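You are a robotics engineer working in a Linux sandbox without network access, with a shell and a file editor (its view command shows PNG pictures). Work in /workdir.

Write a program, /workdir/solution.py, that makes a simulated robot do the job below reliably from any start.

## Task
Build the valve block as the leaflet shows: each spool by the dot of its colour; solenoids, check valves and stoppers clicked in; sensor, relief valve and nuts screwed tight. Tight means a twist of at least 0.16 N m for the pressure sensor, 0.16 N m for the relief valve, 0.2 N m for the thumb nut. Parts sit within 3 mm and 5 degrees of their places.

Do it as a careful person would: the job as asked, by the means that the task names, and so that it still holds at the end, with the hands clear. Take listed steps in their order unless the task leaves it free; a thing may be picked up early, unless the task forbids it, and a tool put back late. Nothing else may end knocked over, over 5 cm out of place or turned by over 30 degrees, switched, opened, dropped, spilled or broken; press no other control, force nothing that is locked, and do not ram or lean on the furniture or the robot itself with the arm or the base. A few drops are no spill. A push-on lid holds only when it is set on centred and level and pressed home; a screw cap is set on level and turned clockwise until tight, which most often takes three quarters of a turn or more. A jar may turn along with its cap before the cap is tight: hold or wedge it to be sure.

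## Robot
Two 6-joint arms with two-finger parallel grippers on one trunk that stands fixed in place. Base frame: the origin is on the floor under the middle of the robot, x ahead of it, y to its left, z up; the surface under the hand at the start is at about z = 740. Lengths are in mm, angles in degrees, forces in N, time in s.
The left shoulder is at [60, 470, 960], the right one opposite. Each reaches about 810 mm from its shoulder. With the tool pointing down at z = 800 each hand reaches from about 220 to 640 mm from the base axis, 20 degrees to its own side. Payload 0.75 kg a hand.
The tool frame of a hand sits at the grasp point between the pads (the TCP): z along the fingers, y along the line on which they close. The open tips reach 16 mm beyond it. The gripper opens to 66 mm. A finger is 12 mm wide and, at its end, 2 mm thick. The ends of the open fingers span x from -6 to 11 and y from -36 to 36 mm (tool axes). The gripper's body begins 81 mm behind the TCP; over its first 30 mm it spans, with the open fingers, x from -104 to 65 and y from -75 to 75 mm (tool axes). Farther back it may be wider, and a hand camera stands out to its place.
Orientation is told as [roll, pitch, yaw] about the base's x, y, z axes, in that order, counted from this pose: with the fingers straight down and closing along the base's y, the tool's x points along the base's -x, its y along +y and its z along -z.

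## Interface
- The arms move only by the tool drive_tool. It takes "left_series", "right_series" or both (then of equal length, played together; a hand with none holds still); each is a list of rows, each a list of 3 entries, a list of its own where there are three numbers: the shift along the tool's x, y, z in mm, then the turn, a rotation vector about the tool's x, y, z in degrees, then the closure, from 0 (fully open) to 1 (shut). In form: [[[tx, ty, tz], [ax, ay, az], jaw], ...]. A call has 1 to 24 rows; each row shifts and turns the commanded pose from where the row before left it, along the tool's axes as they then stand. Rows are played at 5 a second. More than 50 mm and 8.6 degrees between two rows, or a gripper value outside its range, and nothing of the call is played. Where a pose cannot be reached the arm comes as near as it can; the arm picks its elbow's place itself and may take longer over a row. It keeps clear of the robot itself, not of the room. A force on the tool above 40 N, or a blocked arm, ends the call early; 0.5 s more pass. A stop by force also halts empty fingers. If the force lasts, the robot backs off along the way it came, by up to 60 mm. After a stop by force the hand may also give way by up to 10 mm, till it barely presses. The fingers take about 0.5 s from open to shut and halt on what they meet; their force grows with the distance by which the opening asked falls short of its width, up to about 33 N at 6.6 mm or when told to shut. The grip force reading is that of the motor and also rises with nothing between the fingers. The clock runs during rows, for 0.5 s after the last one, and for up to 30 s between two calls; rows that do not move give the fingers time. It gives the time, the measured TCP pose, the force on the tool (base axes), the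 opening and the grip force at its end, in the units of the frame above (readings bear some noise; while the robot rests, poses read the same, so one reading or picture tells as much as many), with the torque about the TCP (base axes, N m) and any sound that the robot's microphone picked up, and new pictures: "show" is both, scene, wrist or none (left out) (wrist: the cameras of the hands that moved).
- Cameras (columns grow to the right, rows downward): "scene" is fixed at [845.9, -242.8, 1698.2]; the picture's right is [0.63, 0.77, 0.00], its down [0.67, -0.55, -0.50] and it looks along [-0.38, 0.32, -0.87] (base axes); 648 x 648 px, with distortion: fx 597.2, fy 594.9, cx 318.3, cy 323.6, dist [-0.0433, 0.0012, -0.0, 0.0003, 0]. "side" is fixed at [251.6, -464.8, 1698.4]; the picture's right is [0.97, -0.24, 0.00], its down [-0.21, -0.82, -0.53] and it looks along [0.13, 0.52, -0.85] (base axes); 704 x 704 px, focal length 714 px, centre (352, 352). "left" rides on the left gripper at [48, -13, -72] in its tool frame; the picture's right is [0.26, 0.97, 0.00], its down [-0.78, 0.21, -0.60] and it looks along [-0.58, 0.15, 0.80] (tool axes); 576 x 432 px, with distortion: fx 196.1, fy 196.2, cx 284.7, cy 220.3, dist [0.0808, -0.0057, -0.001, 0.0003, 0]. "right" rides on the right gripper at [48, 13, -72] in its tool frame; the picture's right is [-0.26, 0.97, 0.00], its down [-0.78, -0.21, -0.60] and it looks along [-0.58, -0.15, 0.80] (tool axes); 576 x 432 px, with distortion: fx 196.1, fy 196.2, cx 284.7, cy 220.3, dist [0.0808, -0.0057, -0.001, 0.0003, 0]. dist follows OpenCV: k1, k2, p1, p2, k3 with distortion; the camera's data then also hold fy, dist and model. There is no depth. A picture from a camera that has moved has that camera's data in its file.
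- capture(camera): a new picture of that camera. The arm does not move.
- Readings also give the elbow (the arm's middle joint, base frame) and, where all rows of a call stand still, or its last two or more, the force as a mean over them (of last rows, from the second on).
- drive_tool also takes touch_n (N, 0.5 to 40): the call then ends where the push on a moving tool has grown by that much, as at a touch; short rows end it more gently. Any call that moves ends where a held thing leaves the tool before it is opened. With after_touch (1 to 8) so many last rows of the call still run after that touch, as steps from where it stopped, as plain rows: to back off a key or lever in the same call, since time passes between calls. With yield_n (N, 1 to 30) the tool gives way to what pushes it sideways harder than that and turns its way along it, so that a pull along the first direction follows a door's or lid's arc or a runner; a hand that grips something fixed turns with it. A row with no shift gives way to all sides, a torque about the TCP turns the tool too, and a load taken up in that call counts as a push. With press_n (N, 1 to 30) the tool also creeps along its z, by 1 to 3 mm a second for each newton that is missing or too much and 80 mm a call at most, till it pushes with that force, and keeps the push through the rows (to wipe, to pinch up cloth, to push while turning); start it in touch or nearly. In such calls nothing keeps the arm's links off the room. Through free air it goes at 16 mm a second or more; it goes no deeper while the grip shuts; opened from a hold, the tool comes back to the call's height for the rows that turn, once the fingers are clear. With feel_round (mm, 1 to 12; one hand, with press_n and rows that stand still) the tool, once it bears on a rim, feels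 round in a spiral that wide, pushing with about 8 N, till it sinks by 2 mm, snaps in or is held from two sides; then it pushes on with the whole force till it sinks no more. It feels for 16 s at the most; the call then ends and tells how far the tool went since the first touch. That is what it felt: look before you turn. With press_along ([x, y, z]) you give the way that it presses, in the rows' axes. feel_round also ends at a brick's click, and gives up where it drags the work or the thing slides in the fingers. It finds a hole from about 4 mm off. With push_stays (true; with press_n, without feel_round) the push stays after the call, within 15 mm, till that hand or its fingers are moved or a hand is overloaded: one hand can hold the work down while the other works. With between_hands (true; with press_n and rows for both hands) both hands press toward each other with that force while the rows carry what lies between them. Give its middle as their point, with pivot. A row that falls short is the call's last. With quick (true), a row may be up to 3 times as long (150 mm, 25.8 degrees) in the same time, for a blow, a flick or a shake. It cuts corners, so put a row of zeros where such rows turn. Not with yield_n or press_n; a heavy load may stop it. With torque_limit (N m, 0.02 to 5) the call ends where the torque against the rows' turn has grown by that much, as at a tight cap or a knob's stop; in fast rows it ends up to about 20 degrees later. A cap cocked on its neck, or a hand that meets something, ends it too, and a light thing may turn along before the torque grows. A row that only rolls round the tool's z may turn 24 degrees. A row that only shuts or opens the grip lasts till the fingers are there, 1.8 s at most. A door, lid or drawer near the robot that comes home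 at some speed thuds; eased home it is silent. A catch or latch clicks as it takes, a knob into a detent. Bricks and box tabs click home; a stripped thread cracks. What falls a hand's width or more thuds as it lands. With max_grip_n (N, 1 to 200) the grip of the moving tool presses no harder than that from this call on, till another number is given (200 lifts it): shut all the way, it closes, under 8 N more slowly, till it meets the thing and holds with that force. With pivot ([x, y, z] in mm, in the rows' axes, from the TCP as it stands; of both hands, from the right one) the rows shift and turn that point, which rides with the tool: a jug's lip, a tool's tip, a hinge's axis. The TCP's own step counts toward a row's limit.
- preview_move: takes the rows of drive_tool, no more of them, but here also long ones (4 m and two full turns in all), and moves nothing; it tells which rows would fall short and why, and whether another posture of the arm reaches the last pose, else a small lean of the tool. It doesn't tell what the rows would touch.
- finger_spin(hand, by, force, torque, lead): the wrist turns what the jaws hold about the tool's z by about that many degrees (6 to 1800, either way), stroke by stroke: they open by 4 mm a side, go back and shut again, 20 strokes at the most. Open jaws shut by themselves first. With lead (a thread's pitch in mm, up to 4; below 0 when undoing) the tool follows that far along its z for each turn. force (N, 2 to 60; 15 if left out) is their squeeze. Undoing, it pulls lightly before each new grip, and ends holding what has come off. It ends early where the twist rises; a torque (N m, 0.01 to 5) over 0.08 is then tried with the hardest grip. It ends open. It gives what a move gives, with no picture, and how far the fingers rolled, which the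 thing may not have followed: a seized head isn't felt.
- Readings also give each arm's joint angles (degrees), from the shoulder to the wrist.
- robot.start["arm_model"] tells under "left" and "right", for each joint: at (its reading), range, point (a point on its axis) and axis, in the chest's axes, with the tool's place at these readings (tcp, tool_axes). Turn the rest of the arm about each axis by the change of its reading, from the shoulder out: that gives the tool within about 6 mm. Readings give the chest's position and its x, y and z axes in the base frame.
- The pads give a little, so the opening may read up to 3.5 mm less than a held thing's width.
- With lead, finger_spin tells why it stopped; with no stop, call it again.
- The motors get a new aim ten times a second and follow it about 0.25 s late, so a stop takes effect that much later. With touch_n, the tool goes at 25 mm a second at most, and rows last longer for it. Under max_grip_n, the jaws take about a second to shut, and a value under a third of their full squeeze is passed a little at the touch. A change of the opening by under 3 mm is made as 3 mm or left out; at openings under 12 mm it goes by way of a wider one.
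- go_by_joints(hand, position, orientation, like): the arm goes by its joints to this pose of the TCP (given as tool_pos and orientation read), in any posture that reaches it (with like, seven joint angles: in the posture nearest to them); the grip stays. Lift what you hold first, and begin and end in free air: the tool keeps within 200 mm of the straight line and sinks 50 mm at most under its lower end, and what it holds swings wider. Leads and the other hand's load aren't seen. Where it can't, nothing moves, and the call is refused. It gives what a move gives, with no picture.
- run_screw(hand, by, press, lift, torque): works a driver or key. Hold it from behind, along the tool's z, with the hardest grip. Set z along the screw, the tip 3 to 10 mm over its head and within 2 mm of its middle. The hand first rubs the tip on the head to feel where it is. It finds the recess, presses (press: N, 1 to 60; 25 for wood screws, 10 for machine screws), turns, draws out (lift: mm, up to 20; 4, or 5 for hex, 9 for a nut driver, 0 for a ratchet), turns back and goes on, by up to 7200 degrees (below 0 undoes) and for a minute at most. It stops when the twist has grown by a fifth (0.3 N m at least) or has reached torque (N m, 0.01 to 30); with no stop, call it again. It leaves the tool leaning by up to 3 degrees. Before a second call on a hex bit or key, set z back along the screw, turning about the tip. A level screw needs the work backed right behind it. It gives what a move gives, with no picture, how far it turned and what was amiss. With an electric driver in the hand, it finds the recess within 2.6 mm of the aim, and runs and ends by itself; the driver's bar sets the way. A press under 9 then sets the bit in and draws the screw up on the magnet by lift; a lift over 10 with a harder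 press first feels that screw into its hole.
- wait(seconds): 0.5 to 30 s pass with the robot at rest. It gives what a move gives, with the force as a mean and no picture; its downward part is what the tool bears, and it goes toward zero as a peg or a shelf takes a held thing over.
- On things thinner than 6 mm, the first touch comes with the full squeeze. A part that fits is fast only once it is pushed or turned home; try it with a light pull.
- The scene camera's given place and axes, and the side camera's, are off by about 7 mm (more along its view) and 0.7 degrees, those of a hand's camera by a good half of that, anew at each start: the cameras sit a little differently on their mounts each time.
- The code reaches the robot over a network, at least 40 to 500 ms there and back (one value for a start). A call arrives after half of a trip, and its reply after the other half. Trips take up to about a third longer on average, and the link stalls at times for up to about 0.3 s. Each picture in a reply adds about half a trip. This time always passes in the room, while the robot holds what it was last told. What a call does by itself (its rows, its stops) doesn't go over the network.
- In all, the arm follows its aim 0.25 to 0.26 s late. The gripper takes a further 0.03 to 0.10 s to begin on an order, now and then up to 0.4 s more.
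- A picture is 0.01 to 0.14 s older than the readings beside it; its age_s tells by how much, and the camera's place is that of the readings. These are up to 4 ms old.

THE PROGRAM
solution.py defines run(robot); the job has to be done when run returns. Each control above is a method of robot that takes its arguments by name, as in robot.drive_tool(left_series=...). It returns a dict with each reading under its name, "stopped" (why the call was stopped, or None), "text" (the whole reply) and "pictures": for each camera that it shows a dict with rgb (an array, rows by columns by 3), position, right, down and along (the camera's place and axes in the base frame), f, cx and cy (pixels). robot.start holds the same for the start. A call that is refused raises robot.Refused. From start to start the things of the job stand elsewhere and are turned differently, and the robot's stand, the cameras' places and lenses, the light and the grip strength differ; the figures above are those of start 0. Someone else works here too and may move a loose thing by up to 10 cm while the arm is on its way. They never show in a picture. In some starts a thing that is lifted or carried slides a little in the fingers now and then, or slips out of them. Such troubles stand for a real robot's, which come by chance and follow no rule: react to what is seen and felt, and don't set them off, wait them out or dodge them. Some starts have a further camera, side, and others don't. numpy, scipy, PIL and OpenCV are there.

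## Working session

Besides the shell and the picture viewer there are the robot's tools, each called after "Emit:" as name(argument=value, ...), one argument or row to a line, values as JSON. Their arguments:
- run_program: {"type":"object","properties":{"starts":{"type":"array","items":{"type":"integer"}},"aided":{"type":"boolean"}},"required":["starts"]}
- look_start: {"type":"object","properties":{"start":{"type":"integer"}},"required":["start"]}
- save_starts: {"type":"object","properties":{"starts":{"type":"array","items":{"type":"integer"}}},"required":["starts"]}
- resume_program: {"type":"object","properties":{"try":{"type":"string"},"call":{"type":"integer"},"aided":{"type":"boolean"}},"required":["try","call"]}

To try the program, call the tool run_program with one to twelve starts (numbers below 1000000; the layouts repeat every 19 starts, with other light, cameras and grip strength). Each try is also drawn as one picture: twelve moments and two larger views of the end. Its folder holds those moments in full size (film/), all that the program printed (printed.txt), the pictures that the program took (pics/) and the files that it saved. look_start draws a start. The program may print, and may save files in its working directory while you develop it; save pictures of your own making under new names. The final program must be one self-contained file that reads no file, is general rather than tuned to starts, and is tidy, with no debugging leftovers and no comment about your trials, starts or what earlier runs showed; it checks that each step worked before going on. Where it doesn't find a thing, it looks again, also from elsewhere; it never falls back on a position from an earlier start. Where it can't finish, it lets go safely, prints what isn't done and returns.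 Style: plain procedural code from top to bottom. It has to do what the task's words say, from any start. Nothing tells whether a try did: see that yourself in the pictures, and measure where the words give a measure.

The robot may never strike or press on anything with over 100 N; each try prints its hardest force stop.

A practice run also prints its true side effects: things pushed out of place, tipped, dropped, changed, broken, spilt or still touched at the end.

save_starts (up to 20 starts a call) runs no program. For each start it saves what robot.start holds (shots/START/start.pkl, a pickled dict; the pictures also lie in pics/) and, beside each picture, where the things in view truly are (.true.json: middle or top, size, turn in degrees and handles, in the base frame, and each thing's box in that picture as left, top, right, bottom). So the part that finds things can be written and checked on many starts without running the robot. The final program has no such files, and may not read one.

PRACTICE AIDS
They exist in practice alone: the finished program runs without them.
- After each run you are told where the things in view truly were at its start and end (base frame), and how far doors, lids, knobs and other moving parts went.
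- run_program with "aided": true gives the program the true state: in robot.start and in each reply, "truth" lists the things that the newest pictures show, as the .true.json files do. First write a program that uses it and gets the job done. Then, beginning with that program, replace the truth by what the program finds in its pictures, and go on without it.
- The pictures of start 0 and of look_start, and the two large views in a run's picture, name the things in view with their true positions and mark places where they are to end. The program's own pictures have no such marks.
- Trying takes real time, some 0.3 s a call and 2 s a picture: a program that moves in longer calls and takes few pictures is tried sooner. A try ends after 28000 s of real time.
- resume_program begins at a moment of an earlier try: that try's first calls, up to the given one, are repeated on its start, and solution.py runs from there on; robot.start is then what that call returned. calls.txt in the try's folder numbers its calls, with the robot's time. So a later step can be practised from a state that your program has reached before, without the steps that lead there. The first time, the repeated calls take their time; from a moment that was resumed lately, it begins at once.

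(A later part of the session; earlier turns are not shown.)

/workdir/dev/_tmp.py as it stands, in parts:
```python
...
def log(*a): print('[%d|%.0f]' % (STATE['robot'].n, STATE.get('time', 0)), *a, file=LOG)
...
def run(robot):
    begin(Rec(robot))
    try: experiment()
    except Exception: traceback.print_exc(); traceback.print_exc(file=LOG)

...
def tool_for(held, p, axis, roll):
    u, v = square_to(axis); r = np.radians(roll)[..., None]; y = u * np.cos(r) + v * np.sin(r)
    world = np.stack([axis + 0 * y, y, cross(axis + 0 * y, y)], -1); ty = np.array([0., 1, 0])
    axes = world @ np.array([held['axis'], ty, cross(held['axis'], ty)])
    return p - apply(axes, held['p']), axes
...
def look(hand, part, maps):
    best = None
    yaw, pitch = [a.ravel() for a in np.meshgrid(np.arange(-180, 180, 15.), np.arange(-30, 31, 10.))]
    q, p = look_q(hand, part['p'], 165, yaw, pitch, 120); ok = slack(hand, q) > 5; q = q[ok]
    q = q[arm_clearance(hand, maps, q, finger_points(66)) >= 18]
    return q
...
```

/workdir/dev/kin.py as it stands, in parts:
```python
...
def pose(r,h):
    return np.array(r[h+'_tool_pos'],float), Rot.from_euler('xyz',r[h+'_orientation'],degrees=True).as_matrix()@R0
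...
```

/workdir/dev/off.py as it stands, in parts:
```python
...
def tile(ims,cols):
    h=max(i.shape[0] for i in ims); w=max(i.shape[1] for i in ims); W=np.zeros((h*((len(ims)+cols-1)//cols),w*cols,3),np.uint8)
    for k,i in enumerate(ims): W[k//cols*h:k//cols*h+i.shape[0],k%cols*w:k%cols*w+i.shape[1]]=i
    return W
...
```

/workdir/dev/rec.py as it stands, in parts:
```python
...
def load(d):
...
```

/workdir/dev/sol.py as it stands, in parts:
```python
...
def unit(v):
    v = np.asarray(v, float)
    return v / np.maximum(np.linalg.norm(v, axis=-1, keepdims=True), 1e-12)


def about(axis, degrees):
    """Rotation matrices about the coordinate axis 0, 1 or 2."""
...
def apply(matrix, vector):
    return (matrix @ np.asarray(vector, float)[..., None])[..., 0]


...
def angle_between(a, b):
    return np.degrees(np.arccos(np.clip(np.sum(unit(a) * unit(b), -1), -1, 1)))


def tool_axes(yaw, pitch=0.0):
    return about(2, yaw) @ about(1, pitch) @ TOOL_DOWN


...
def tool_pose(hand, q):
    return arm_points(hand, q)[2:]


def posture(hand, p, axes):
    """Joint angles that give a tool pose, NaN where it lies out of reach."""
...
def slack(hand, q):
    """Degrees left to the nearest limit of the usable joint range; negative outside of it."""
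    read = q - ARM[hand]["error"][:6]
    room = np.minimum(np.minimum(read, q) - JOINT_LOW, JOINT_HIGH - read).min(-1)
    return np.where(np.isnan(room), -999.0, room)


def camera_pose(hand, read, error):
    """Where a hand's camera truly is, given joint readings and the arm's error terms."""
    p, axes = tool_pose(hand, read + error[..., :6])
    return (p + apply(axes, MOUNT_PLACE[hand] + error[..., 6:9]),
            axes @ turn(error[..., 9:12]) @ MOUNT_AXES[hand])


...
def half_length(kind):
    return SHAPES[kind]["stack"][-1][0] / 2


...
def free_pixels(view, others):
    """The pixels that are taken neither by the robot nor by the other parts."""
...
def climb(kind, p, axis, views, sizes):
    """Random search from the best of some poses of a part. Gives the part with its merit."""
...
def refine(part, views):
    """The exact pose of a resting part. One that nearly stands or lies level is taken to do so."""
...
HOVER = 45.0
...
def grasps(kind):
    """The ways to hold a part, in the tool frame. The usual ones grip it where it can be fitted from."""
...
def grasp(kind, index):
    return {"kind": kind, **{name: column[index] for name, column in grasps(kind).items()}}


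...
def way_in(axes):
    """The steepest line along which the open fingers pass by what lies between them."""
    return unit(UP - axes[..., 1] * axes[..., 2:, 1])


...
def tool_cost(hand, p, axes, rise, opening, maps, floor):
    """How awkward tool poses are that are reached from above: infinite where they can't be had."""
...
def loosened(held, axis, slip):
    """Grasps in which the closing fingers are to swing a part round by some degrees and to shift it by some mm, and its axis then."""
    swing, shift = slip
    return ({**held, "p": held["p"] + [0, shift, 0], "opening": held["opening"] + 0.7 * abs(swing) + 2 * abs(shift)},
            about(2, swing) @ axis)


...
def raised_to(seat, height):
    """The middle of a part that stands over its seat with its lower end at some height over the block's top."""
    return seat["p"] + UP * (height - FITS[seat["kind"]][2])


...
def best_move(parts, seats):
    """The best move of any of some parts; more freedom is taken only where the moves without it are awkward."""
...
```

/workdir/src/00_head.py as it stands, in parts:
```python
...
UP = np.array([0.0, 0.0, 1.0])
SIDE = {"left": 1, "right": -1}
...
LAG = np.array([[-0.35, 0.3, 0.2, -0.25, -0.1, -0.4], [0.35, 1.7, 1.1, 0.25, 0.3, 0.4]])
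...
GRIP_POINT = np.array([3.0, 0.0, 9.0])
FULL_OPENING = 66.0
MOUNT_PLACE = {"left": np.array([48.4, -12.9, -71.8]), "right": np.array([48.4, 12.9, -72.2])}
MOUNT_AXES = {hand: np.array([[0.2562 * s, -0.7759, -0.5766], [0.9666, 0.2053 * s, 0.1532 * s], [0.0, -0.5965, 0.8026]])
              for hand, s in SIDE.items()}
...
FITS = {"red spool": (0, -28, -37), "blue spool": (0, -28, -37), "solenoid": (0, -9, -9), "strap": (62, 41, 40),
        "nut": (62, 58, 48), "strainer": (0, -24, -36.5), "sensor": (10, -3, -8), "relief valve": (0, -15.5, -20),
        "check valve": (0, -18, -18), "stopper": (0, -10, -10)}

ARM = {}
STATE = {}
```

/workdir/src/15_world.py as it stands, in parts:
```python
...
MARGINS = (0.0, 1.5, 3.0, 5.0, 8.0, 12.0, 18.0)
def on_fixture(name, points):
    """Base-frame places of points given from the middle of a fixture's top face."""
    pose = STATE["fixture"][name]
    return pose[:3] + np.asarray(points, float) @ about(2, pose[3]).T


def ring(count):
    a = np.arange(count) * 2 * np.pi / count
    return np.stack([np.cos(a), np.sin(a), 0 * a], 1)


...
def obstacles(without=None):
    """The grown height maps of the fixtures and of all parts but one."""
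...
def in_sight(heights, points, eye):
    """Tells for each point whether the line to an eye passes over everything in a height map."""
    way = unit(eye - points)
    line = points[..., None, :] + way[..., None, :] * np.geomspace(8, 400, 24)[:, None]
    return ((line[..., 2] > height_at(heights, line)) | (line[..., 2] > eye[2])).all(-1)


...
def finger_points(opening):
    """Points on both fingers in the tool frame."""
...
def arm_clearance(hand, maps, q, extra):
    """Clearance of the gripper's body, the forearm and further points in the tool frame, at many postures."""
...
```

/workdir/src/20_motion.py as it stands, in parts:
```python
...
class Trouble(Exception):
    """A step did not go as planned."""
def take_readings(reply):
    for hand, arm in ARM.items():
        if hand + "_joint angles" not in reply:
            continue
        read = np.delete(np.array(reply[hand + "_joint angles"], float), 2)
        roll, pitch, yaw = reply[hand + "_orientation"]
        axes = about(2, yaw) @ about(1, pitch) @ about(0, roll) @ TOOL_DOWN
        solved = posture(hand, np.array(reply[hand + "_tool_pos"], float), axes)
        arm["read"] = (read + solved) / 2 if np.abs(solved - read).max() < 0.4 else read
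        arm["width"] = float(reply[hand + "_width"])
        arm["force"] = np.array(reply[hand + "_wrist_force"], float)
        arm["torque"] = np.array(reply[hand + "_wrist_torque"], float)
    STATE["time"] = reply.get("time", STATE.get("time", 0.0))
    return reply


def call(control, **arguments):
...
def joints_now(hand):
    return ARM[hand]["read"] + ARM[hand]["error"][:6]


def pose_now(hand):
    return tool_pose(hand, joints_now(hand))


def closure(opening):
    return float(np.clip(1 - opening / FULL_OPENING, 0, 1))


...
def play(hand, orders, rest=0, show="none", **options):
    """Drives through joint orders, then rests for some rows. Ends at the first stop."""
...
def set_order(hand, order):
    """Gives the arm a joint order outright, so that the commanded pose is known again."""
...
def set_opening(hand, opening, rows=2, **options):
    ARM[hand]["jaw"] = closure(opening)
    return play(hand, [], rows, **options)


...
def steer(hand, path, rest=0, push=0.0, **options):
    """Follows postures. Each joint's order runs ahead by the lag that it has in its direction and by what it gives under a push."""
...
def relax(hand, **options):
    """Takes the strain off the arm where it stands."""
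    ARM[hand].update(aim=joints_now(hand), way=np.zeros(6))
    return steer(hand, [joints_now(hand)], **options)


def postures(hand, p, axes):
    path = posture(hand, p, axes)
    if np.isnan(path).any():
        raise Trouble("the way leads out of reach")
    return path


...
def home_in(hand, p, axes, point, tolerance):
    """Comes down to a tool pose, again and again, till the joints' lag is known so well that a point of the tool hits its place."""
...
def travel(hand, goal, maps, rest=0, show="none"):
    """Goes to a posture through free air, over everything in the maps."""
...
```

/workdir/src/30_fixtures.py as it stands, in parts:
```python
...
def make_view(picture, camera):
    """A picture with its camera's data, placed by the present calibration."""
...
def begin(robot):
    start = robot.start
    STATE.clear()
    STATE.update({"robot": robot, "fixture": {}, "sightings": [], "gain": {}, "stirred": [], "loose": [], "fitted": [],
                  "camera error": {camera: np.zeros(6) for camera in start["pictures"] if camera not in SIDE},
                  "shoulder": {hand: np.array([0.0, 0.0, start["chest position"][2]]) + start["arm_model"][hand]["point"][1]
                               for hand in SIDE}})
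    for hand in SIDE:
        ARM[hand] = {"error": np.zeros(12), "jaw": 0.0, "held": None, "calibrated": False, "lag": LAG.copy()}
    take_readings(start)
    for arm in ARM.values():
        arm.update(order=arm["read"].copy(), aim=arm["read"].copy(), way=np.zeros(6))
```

```bash
cd /workdir && python3 - <<'E'
s=open('src/20_motion.py').read()
s=s.replace('''    STATE["time"] = reply.get("time", STATE.get("time", 0.0))
''','''    STATE["time"] = reply.get("time", STATE.get("time", 0.0))
    if any(word in str(reply.get("heard")) for word in ("snap", "click")):
        STATE["click"] = STATE["time"]
''')
open('src/20_motion.py','w').write(s)
s=open('src/30_fixtures.py').read()
s=s.replace('"stirred": [], "loose": [], "fitted": [],','"stirred": [], "loose": [], "fitted": [], "click": -1.0,')
open('src/30_fixtures.py','w').write(s)
s=open('src/00_head.py').read()
s=s.replace('''
ARM = {}
''','''CLICKING = ("solenoid", "check valve", "stopper")
SCREWING = ("nut", "sensor", "relief valve")
TIGHTENING_TORQUE = 0.27

ARM = {}
''')
open('src/00_head.py','w').write(s)
E
cat > src/55_looking.py <<'E'


# ---------------------------------------------------------------- looking with the hands

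def park(hand):
    goal = posture(hand, np.array([300.0, SIDE[hand] * 560, 1020]), tool_axes(0))
    if np.abs(joints_now(hand) - goal).max() > 5:
        travel(hand, goal, obstacles())


def take_turn(hand):
    """Gets the other arm out of the way."""
    for other in SIDE:
        if other != hand:
            park(other)


def hand_view(hand, reply):
    return make_view(reply["pictures"][hand], hand)


def look_postures(hand, target, maps, distances):
    """Postures in free air from which a hand's camera sees a place ahead of the open fingers, and where the camera is then."""
    yaw, pitch, distance = (a.ravel() for a in np.meshgrid(np.arange(-180, 180, 15.0), np.arange(-50, 51, 10.0), distances))
    axes = np.concatenate([tool_axes(yaw, pitch)] + [tool_axes(yaw, pitch * 0.5) @ about(0, roll) for roll in (-25, 25)])
    eye = target - apply(axes, np.tile(distance, 3)[:, None] * (MOUNT_AXES[hand] @ unit([0, -0.5, 1])))
    q = posture(hand, eye - axes @ MOUNT_PLACE[hand], axes)
    good = np.nonzero((slack(hand, q) > 3) & (q[:, 4] > 20) & (eye[:, 2] - target[2] > 0.5 * np.tile(distance, 3)))[0]
    good = good[in_sight(maps[..., 0], target + UP * 12 + 0 * eye[good], eye[good].T[..., None].T[0])] if len(good) else good
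    if len(good):
        good = good[arm_clearance(hand, maps, q[good], finger_points(FULL_OPENING)[:, ::2]) >= MARGINS[-1]]
    return q[good], eye[good]


def look_from_aside(hand, part, next_q):
    """A picture of a part that adds the most to the one from the next posture."""
    q, eye = look_postures(hand, part["p"], obstacles(part), (150, 190, 240))
    if not len(q):
        return []
    toward, other = eye - part["p"], camera_pose(hand, next_q, ARM[hand]["error"] * np.repeat([0, 1], 6))[0] - part["p"]
    cost = (np.maximum(50 - angle_between(toward, other), 0) + np.linalg.norm(toward, axis=1) / 4 + np.abs(q - next_q).max(1) / 6
            + np.abs(angle_between(toward, part["axis"]) - 90) / 3)
    return [hand_view(hand, travel(hand, q[cost.argmin()], obstacles(), 2, "wrist"))]


def measure(part, views):
    others = [other for other in STATE["loose"] + STATE["fitted"] if other is not part]
    views = [free_pixels(view, others) for view in views]
    new = climb(part["kind"], part["p"][None], part["axis"][None], views, (2, 1.5, 1, 0.5))
    new = refine(new, views)
    if abs(new["axis"][2]) > 0.97:
        new["axis"] = UP * np.sign(new["axis"][2])
    return new
E
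cat > src/60_handling.py <<'E'


# ---------------------------------------------------------------- taking up and putting down

def height_over(hand, p):
    return pose_now(hand)[0][2] - p[2]


def grasp_pose(move):
    """The grasp of a move with the tool pose for it, from where the part is now thought to be."""
    part = move["part"]
    held, axis = loosened(grasp(part["kind"], move["grasp"]), part["axis"], move["slip"])
    return (held,) + tool_for(held, part["p"], axis, move["line"])


def sink(hand, p, axes, way):
    """Goes the last bit down to a tool pose. Gives the height at which the tool stays over it."""
    above = max(height_over(hand, p), 1.0) / way[2]
    steer(hand, postures(hand, p + way * np.outer([0.7, 0.4, 0.2, 0.07, 0], above), axes))
    extra = 0.0
    for _ in range(2):
        if height_over(hand, p) > 0.8:
            extra += min(height_over(hand, p), 2.5)
            steer(hand, postures(hand, (p - UP * extra)[None], axes))
    return height_over(hand, p)


def withdraw(hand, height=HOVER, **options):
    """Lifts the tool clear of what lies between the fingers."""
    p, axes = pose_now(hand)
    path = posture(hand, p + way_in(axes) * np.outer([0.05, 0.12, 0.25, 0.45, 0.7, 1], height), axes)
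    path = path[~np.isnan(path).any(1)]
    return steer(hand, path if len(path) else [joints_now(hand) - [0, 5, 0, 0, 0, 0]], **options)


def still_held(hand):
    if ARM[hand]["width"] < ARM[hand]["held"]["grip"] - 2.5:
        raise Trouble("the %s slipped out of the fingers" % ARM[hand]["held"]["kind"])


def take_up(move):
    """Looks closely at a part, grips it and lifts it. Tells whether the move still holds after the look."""
    hand, part = move["hand"], move["part"]
    take_turn(hand)
    held, p, axes = grasp_pose(move)
    hover = postures(hand, p + way_in(axes) * HOVER, axes)
    ARM[hand]["jaw"] = 0.0
    views = look_from_aside(hand, part, hover)
    views.append(hand_view(hand, travel(hand, hover, obstacles(), 2, "wrist")))
    new = measure(part, views)
    shifted = np.linalg.norm(new["p"] - part["p"]) > 5 or angle_between(new["axis"], part["axis"]) > 10
    part.update(p=new["p"], axis=new["axis"])
    if shifted:
        return False
    held, p, axes = grasp_pose(move)
    ARM[hand]["jaw"] = closure(held["opening"])
    home_in(hand, p + way_in(axes) * 16, axes, GRIP_POINT, 1.0)
    if sink(hand, p, axes, way_in(axes)) > 3.5:
        withdraw(hand)
        raise Trouble("the fingers did not get down beside the " + part["kind"])
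    p, axes = pose_now(hand)
    set_opening(hand, 0, 3, show="wrist")
    if not any(move["slip"]) and not held["axis"][1]:
        held.update(p=axes.T @ (part["p"] - p) * [1, 0, 1], axis=unit(axes.T @ part["axis"] * [1, 0, 1]))
    ARM[hand]["held"] = {**held, "p": held["p"] * [1, 0, 1], "grip": ARM[hand]["width"]}
    STATE["loose"] = [other for other in STATE["loose"] if other is not part]
    if ARM[hand]["width"] < 3:
        raise Trouble("the fingers closed on nothing")
    withdraw(hand)
    still_held(hand)
    return True


def let_go(hand, **options):
    relax(hand)
    set_opening(hand, ARM[hand]["held"]["width"] + 7.5, 3)
    ARM[hand]["held"] = None
    return withdraw(hand, **options)


def lower(hand, p, axes, goal, most, step=4.0):
    """Leads the tool straight down to a height over p, pushing harder where it is held up. Ends at a click. Gives the height."""
    force, height, began = 0.0, height_over(hand, p), STATE["time"]
    while force <= most and height > goal and STATE["click"] <= began:
        aim = np.linspace(height, max(height - step, goal - 2), 3)[1:]
        if steer(hand, postures(hand, p + np.outer(aim, UP), axes), push=force)["stopped"]:
            break
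        gone, height = height - height_over(hand, p), height_over(hand, p)
        force = force + 4 if gone < 1 else force if gone < 3 else 0.0
    return height_over(hand, p)


def put_down(move):
    hand, end = move["hand"], move["end"]
    p, axes = tool_for(ARM[hand]["held"], end["p"], end["axis"], move["end line"])
    travel(hand, postures(hand, p + UP * HOVER, axes), obstacles())
    steer(hand, postures(hand, p + np.outer([30, 18, 11, 7], UP), axes))
    still_held(hand)
    lower(hand, p, axes, -5, 0, 3.5)
    STATE["loose"].append(dict(end))
    let_go(hand)


# ---------------------------------------------------------------- fitting

def feel_for_hole(hand, p, axes, force):
    """Lets the arm feel round for a hole. Gives the place p, shifted to where it found one."""
    relax(hand)
    play(hand, [], 3, press_n=force, feel_round=4, press_along=(axes.T @ -UP).tolist())
    set_order(hand, ARM[hand]["read"] - ARM[hand]["lag"].mean(0))
    return np.append(pose_now(hand)[0][:2], p[2])


def put_in(move):
    """Brings the held part over its seat and leads it in."""
    hand, seat, held = move["hand"], move["end"], ARM[move["hand"]]["held"]
    kind, (meets, release, _) = seat["kind"], FITS[seat["kind"]]
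    p, axes = tool_for(held, raised_to(seat, 0), seat["axis"], move["end line"])
    travel(hand, postures(hand, p + UP * (meets + 28), axes), obstacles())
    tip = held["p"] - held["axis"] * half_length(kind) * (kind != "strap")
    home_in(hand, p + UP * (meets + 4), axes, tip, 0.6)
    play(hand, [], 1, "wrist")
    still_held(hand)
    began, entry = STATE["time"], max(meets - 4.5, release + 1)
    if lower(hand, p, axes, entry, 8) > entry + 1.5 and STATE["click"] <= began:
        p = feel_for_hole(hand, p, axes, 10)
    if kind in CLICKING and STATE["click"] <= began:
        lower(hand, p, axes, release - 4, 32, 5)
    elif kind not in CLICKING:
        lower(hand, p, axes, release + 1, 8, 7)
    STATE["fitted"].append({**seat, "p": raised_to(seat, max(height_over(hand, p), FITS[kind][2])) if kind in SCREWING else seat["p"]})
    return let_go(hand, rest=2, show="wrist")


def turning_grasp(part):
    """The hand, grasp and cross lines, in clockwise order, for the longest easy stroke round an upright part."""
    kind, maps, best = part["kind"], obstacles(part), (np.inf,)
    table, lines = grasps(kind), ring(48)[::-1]
    for index in np.nonzero(table["usual"] & (table["axis"][:, 2] < -0.85) & (table["cost"] == 0))[0]:
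        held = grasp(kind, index)
        held["p"] = held["p"] - [3.5, 0, 0]
        p, axes = tool_for(held, part["p"], UP, lines)
        for hand in SIDE:
            costs = tool_cost(hand, p, axes, 25, np.full(len(p), held["width"] + 7.5), maps, STATE["fixture"]["block"][2])
            q = posture(hand, p, axes)
            for count in (24, 20, 16, 13, 10, 8, 6):
                runs = (np.arange(len(p))[:, None] + np.arange(count)) % len(p)
                smooth = np.nan_to_num(np.abs(np.diff(q[runs], axis=1)), nan=99).max((1, 2)) < 25
                total = np.where(smooth, costs[runs].max(1) + 60 / count + abs(held["axis"][0]) * 12, np.inf)
                if total.min() < best[0]:
                    best = (total.min(), hand, held, lines[runs[total.argmin()]])
    if not np.isfinite(best[0]):
        raise Trouble("no hand can turn the " + kind)
    return best[1:]


def screw_tight(part, seat):
    """Turns a part clockwise, stroke by stroke, till the twist stops two strokes running."""
    hand, held, lines = turning_grasp(part)
    take_turn(hand)
    opening, tight, turned = held["width"] + 7.5, 0, 0.0
    p, axes = tool_for(held, part["p"], UP, lines)
    ARM[hand]["jaw"] = closure(opening)
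    travel(hand, postures(hand, p[0] + UP * HOVER, axes[0]), obstacles())
    home_in(hand, p[0] + UP * 20, axes[0], GRIP_POINT, 0.8)
    sink(hand, p[0], axes[0], UP)
    while tight < 2 and turned < 5400:
        set_opening(hand, 0, 2)
        down = np.linspace(0.5, 2.0, len(p))[:, None] * UP
        path = postures(hand, p - down, axes)
        reply = steer(hand, path[1:], torque_limit=TIGHTENING_TORQUE)
        reached = np.abs(path - joints_now(hand)).max(1).argmin()
        turned += 7.5 * reached
        tight = tight + 1 if reply["stopped"] else 0
        part["p"] = np.append(part["p"][:2], max(part["p"][2] - 7.5 * reached / 360 * 1.5, seat["p"][2]))
        p, axes = tool_for(held, part["p"], UP, lines)
        set_opening(hand, opening, 2, show="wrist")
        if tight < 2:
            steer(hand, postures(hand, p[:reached][::-1], axes[:reached][::-1]) if reached else path[:1])
    withdraw(hand, rest=2, show="wrist")
E
cat > dev/trace.py <<'E'
# dev only: logs the handling steps
import functools
def tru(r):
    B = STATE['fixture'].get('block')
    if B is None or not r.get('truth'): return
    B0 = np.array([round((B[0] - 48) / 50) * 50 + 45, round(B[1] / 50) * 50, 797.])
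    STATE['truth'] = [(NAMES.get(t['name'], t['name']), on_fixture('block', np.array(t['centre']) - B0), t['tilt'], t['yaw']) for t in r['truth']]
    return True
NAMES = {'shift solenoid': 'solenoid', 'oil strainer': 'strainer', 'port stopper': 'stopper', 'thumb nut': 'nut', 'pressure sensor': 'sensor', 'retaining strap': 'strap'}
def vs_truth(kind, p):
    c = [t for t in STATE.get('truth', []) if t[0] == kind and np.linalg.norm(t[1] - p) < 40]
    if not c: return 'no truth'
    t = min(c, key=lambda t: np.linalg.norm(t[1] - p)); return 'true-mine %s tilt %d yaw %d' % ((t[1] - p).round(1), t[2], t[3])
DEPTH = [0]
def short(a):
    if isinstance(a, dict):
        if 'hand' in a and 'grasp' in a:
            g = grasp(a['part']['kind'], a['grasp']); return '<%s %s %s b%.0f%s%s cost %.0f/%.0f -> %s %s>' % (a['hand'], g['kind'], a['part']['p'].round(), np.degrees(np.arctan2(g['axis'][0], -g['axis'][2])), 'E' if g['axis'][1] else '' if g['usual'] else '*', a['slip'] if a['slip'].any() else '', a['pick cost'], a['cost'], 'seat' if a['to seat'] else 'table', a['end']['p'].round())
        if 'kind' in a: return '<%s %s %s%s>' % (a['kind'], a['p'].round(1), a['axis'].round(2), ' sh %.2f' % a['share'] if 'share' in a else '')
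        return ''
    if isinstance(a, np.ndarray): return str(a.round(1)) if a.size < 7 else ''
    if isinstance(a, (float, np.floating)): return '%.1f' % a
    if isinstance(a, (list, tuple)): return '[%s]' % ' '.join(map(short, a)) if len(a) < 5 else '[%d]' % len(a)
    return str(a)
def traced(name):
    f = globals()[name]
    def g(*a, **k):
        log(' ' * DEPTH[0] + name, *[s for s in map(short, a) if s]); DEPTH[0] += 1; STATE['robot'].note = dict(STATE['robot'].note, **{name: 1})
        try: r = f(*a, **k)
        except Trouble as e: log(' ' * DEPTH[0] + 'TROUBLE', e); raise
        finally: DEPTH[0] -= 1
        if short(r) and r is not None: log(' ' * DEPTH[0] + ' =', short(r), vs_truth(r['kind'], r['p']) if isinstance(r, dict) and 'kind' in r else '')
        return r
    globals()[name] = g
_call = call
def call(control, **k):
    hand = k.get('hand') or ('left' if 'left_series' in k else 'right' if 'right_series' in k else None)
    if hand and k.get('show', 'none') != 'none': STATE['robot'].note = dict(STATE['robot'].note, held=ARM[hand]['held'], error=ARM[hand]['error'], loose=[{n: p[n] for n in ('kind', 'p', 'axis')} for p in STATE['loose']], fitted=[{n: p[n] for n in ('kind', 'p', 'axis')} for p in STATE['fitted']])
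    r = _call(control, **k); fresh = tru(r)
    if hand:
        a = ARM[hand]; P, A = pose_now(hand); p, x = tool_pose(hand, a['aim']); B = STATE['fixture'].get('block', np.zeros(4)); h = a['held']
        ex = {n: v for n, v in r.items() if not n.startswith(('left', 'right', 'chest')) and n not in ('text', 'pictures', 'truth', 'time', 'stopped')}
        log(' ' * DEPTH[0] + '.', hand[0], len(k.get(hand + '_series', [])), (P - B[:3]).round(1), 'miss', (P - p).round(1), 'F', a['force'].round(), 'Tz %.2f' % (a['torque'] @ -A[:, 2]), 'w', a['width'], str(r['stopped'])[:90] if r['stopped'] else '', ex or '',
            vs_truth(h['kind'], P + A @ h['p']) if fresh and h else vs_truth(STATE['fitted'][-1]['kind'], STATE['fitted'][-1]['p']) if fresh and STATE['fitted'] and np.linalg.norm(STATE['fitted'][-1]['p'] - P) < 90 else '')
    return r
for _n in 'take_up put_down put_in measure sink lower feel_for_hole let_go screw_tight turning_grasp home_in'.split(): traced(_n)
import os
def checkpoint(name):
    pickle.dump((STATE['robot'].n + STATE.get('n0', 0), ARM, {k: v for k, v in STATE.items() if k != 'robot' and not isinstance(k, tuple) and k != 'colour table'}), open('/workdir/ck/%s.pkl' % name, 'wb'))
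    print('checkpoint', name, STATE['robot'].n + STATE.get('n0', 0))
def restore(name):
    n, A, S = pickle.load(open('/workdir/ck/%s.pkl' % name, 'rb')); ARM.update(A); STATE.update(S); STATE['n0'] = n
    for h in SIDE:
        if 'aim' not in ARM[h]: ARM[h]['lag'] = LAG.copy(); set_order(h, ARM[h]['order'])
def do(kind, xy):
    seats = [seat(kind, *a) for a in xy]
    for k in range(4 * len(xy)):
        parts = [p for p in STATE['loose'] if p['kind'] == kind]
        if not seats or not parts: break
        m = best_move(parts, seats)
        if not np.isfinite(m['cost']): log('NO MOVE', kind); break
        if not take_up(m): continue
        if m['to seat']:
            put_in(m); seats = [s for s in seats if s is not m['end']]
            if kind in SCREWING: screw_tight(STATE['fitted'][-1], m['end'])
        else: put_down(m)
E
cat > mk.py <<'E'
import sys,subprocess
open('/workdir/dev/_tmp.py','w').write(''.join(open('/workdir/dev/'+f).read()+'\n' for f in ['devbase.py','trace.py',sys.argv[1]]))
subprocess.run(['python3','build.py','dev/_tmp.py'])
E
python3 - <<'E'
s=open('/workdir/src/55_looking.py').read()
s=s.replace('''    good = good[in_sight(maps[..., 0], target + UP * 12 + 0 * eye[good], eye[good].T[..., None].T[0])] if len(good) else good
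''','''    good = good[in_sight(maps[..., 0], target + UP * 4, eye[good])]
''')
open('/workdir/src/55_looking.py','w').write(s)
s=open('/workdir/src/15_world.py').read()
s=s.replace("(line[..., 2] > eye[2])","(line[..., 2] > eye[..., 2:])")
open('/workdir/src/15_world.py','w').write(s)
E
cat > dev/e6.py <<'E'
def experiment():
    restore('s2')
    for p in STATE['loose']:
        if p['kind'] == 'relief valve': p['axis'] = UP
    do('solenoid', [(22, y) for y in (22, -22, -66)]); checkpoint('s7')
    do('strap', [(22, 0)]); checkpoint('s8')
E
python3 mk.py e6.py
```

```text
(no output)
```

Emit:
resume_program(
  try="008_start0",
  call=133,
  aided=true,
)

```text
start 0: the program ran to its end; ended at 280 s after 1 calls; force stops 0; side effects: none; picture: runs/015_start0/film.png
truly, at the start (base frame, mm): red spool middle [460.0, 346.0, 768.0], turned -90.0 degrees; blue spool middle [609.0, 486.0, 764.0], turned -44.0 degrees; red spool middle [485.0, 253.0, 764.0], turned -166.0 degrees; blue spool middle [460.0, 404.0, 768.0], turned -90.0 degrees; oil strainer middle [553.0, 138.0, 763.0], turned -94.0 degrees; retaining strap middle [320.0, 100.0, 758.0], turned -90.0 degrees; shift solenoid middle [675.0, 340.0, 754.0], turned -20.0 degrees; shift solenoid middle [277.0, 328.0, 754.0], turned 5.0 degrees; shift solenoid middle [353.0, 258.0, 754.0], turned 97.0 degrees; shift solenoid middle [597.0, 97.0, 754.0], turned -82.0 degrees; check valve middle [363.0, -65.0, 748.0], turned -12.0 degrees; port stopper middle [542.0, 52.0, 751.0], turned -148.0 degrees; thumb nut middle [305.0, -83.0, 753.0], turned -144.0 degrees; check valve middle [357.0, -234.0, 748.0], turned -83.0 degrees; port stopper middle [344.0, -133.0, 751.0],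 turned -49.0 degrees; thumb nut middle [351.0, -300.0, 753.0], turned -10.0 degrees
truly, at the end (base frame, mm): red spool middle [467.0, 78.0, 784.0], turned -111.0 degrees; blue spool middle [467.0, 34.0, 784.0], turned -94.0 degrees; blue spool middle [467.0, 122.0, 784.0], turned -112.0 degrees; oil strainer middle [553.0, 138.0, 763.0], turned -94.0 degrees; retaining strap middle [320.0, 100.0, 758.0], turned -90.0 degrees; shift solenoid middle [675.0, 340.0, 754.0], turned -20.0 degrees; shift solenoid middle [277.0, 328.0, 754.0], turned 5.0 degrees; shift solenoid middle [467.0, 166.0, 820.0], turned 95.0 degrees; shift solenoid middle [597.0, 97.0, 754.0], turned -82.0 degrees; check valve middle [363.0, -65.0, 748.0], turned -12.0 degrees; port stopper middle [542.0, 52.0, 751.0], turned -148.0 degrees; thumb nut middle [305.0, -83.0, 753.0], turned -144.0 degrees; check valve middle [357.0, -234.0, 748.0], turned -83.0 degrees; port stopper middle [344.0, -133.0, 751.0], turned -49.0 degrees; thumb nut middle [351.0, -300.0, 753.0], turned -10.0 degrees; pressure sensor middle [623.0, -261.0, 753.0], turned -139.0 degrees
Traceback (most recent call last):
  File "solution.py", line 1838, in run
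    try: experiment()
         ~~~~~~~~~~^^
  File "solution.py", line 1909, in experiment
    restore('s2')
    ~~~~~~~^^^^^^
  File "solution.py", line 1894, in restore
    if 'aim' not in ARM[h]: ARM[h]['lag'] = LAG.copy(); set_order(h, ARM[h]['order'])
                                                        ~~~~~~~~~^^^^^^^^^^^^^^^^^^^^
  File "solution.py", line 469, in set_order
    reply = call("go_by_joints", hand=hand, position=p.tolist(), orientation=angles.tolist(), like=np.insert(order, 2, 0).tolist())
  File "solution.py", line 1881, in call
    a = ARM[hand]; P, A = pose_now(hand); p, x = tool_pose(hand, a['aim']); B = STATE['fixture'].get('block', np.zeros(4)); h = a['held']
                                                                 ~^^^^^^^
KeyError: 'aim'
```

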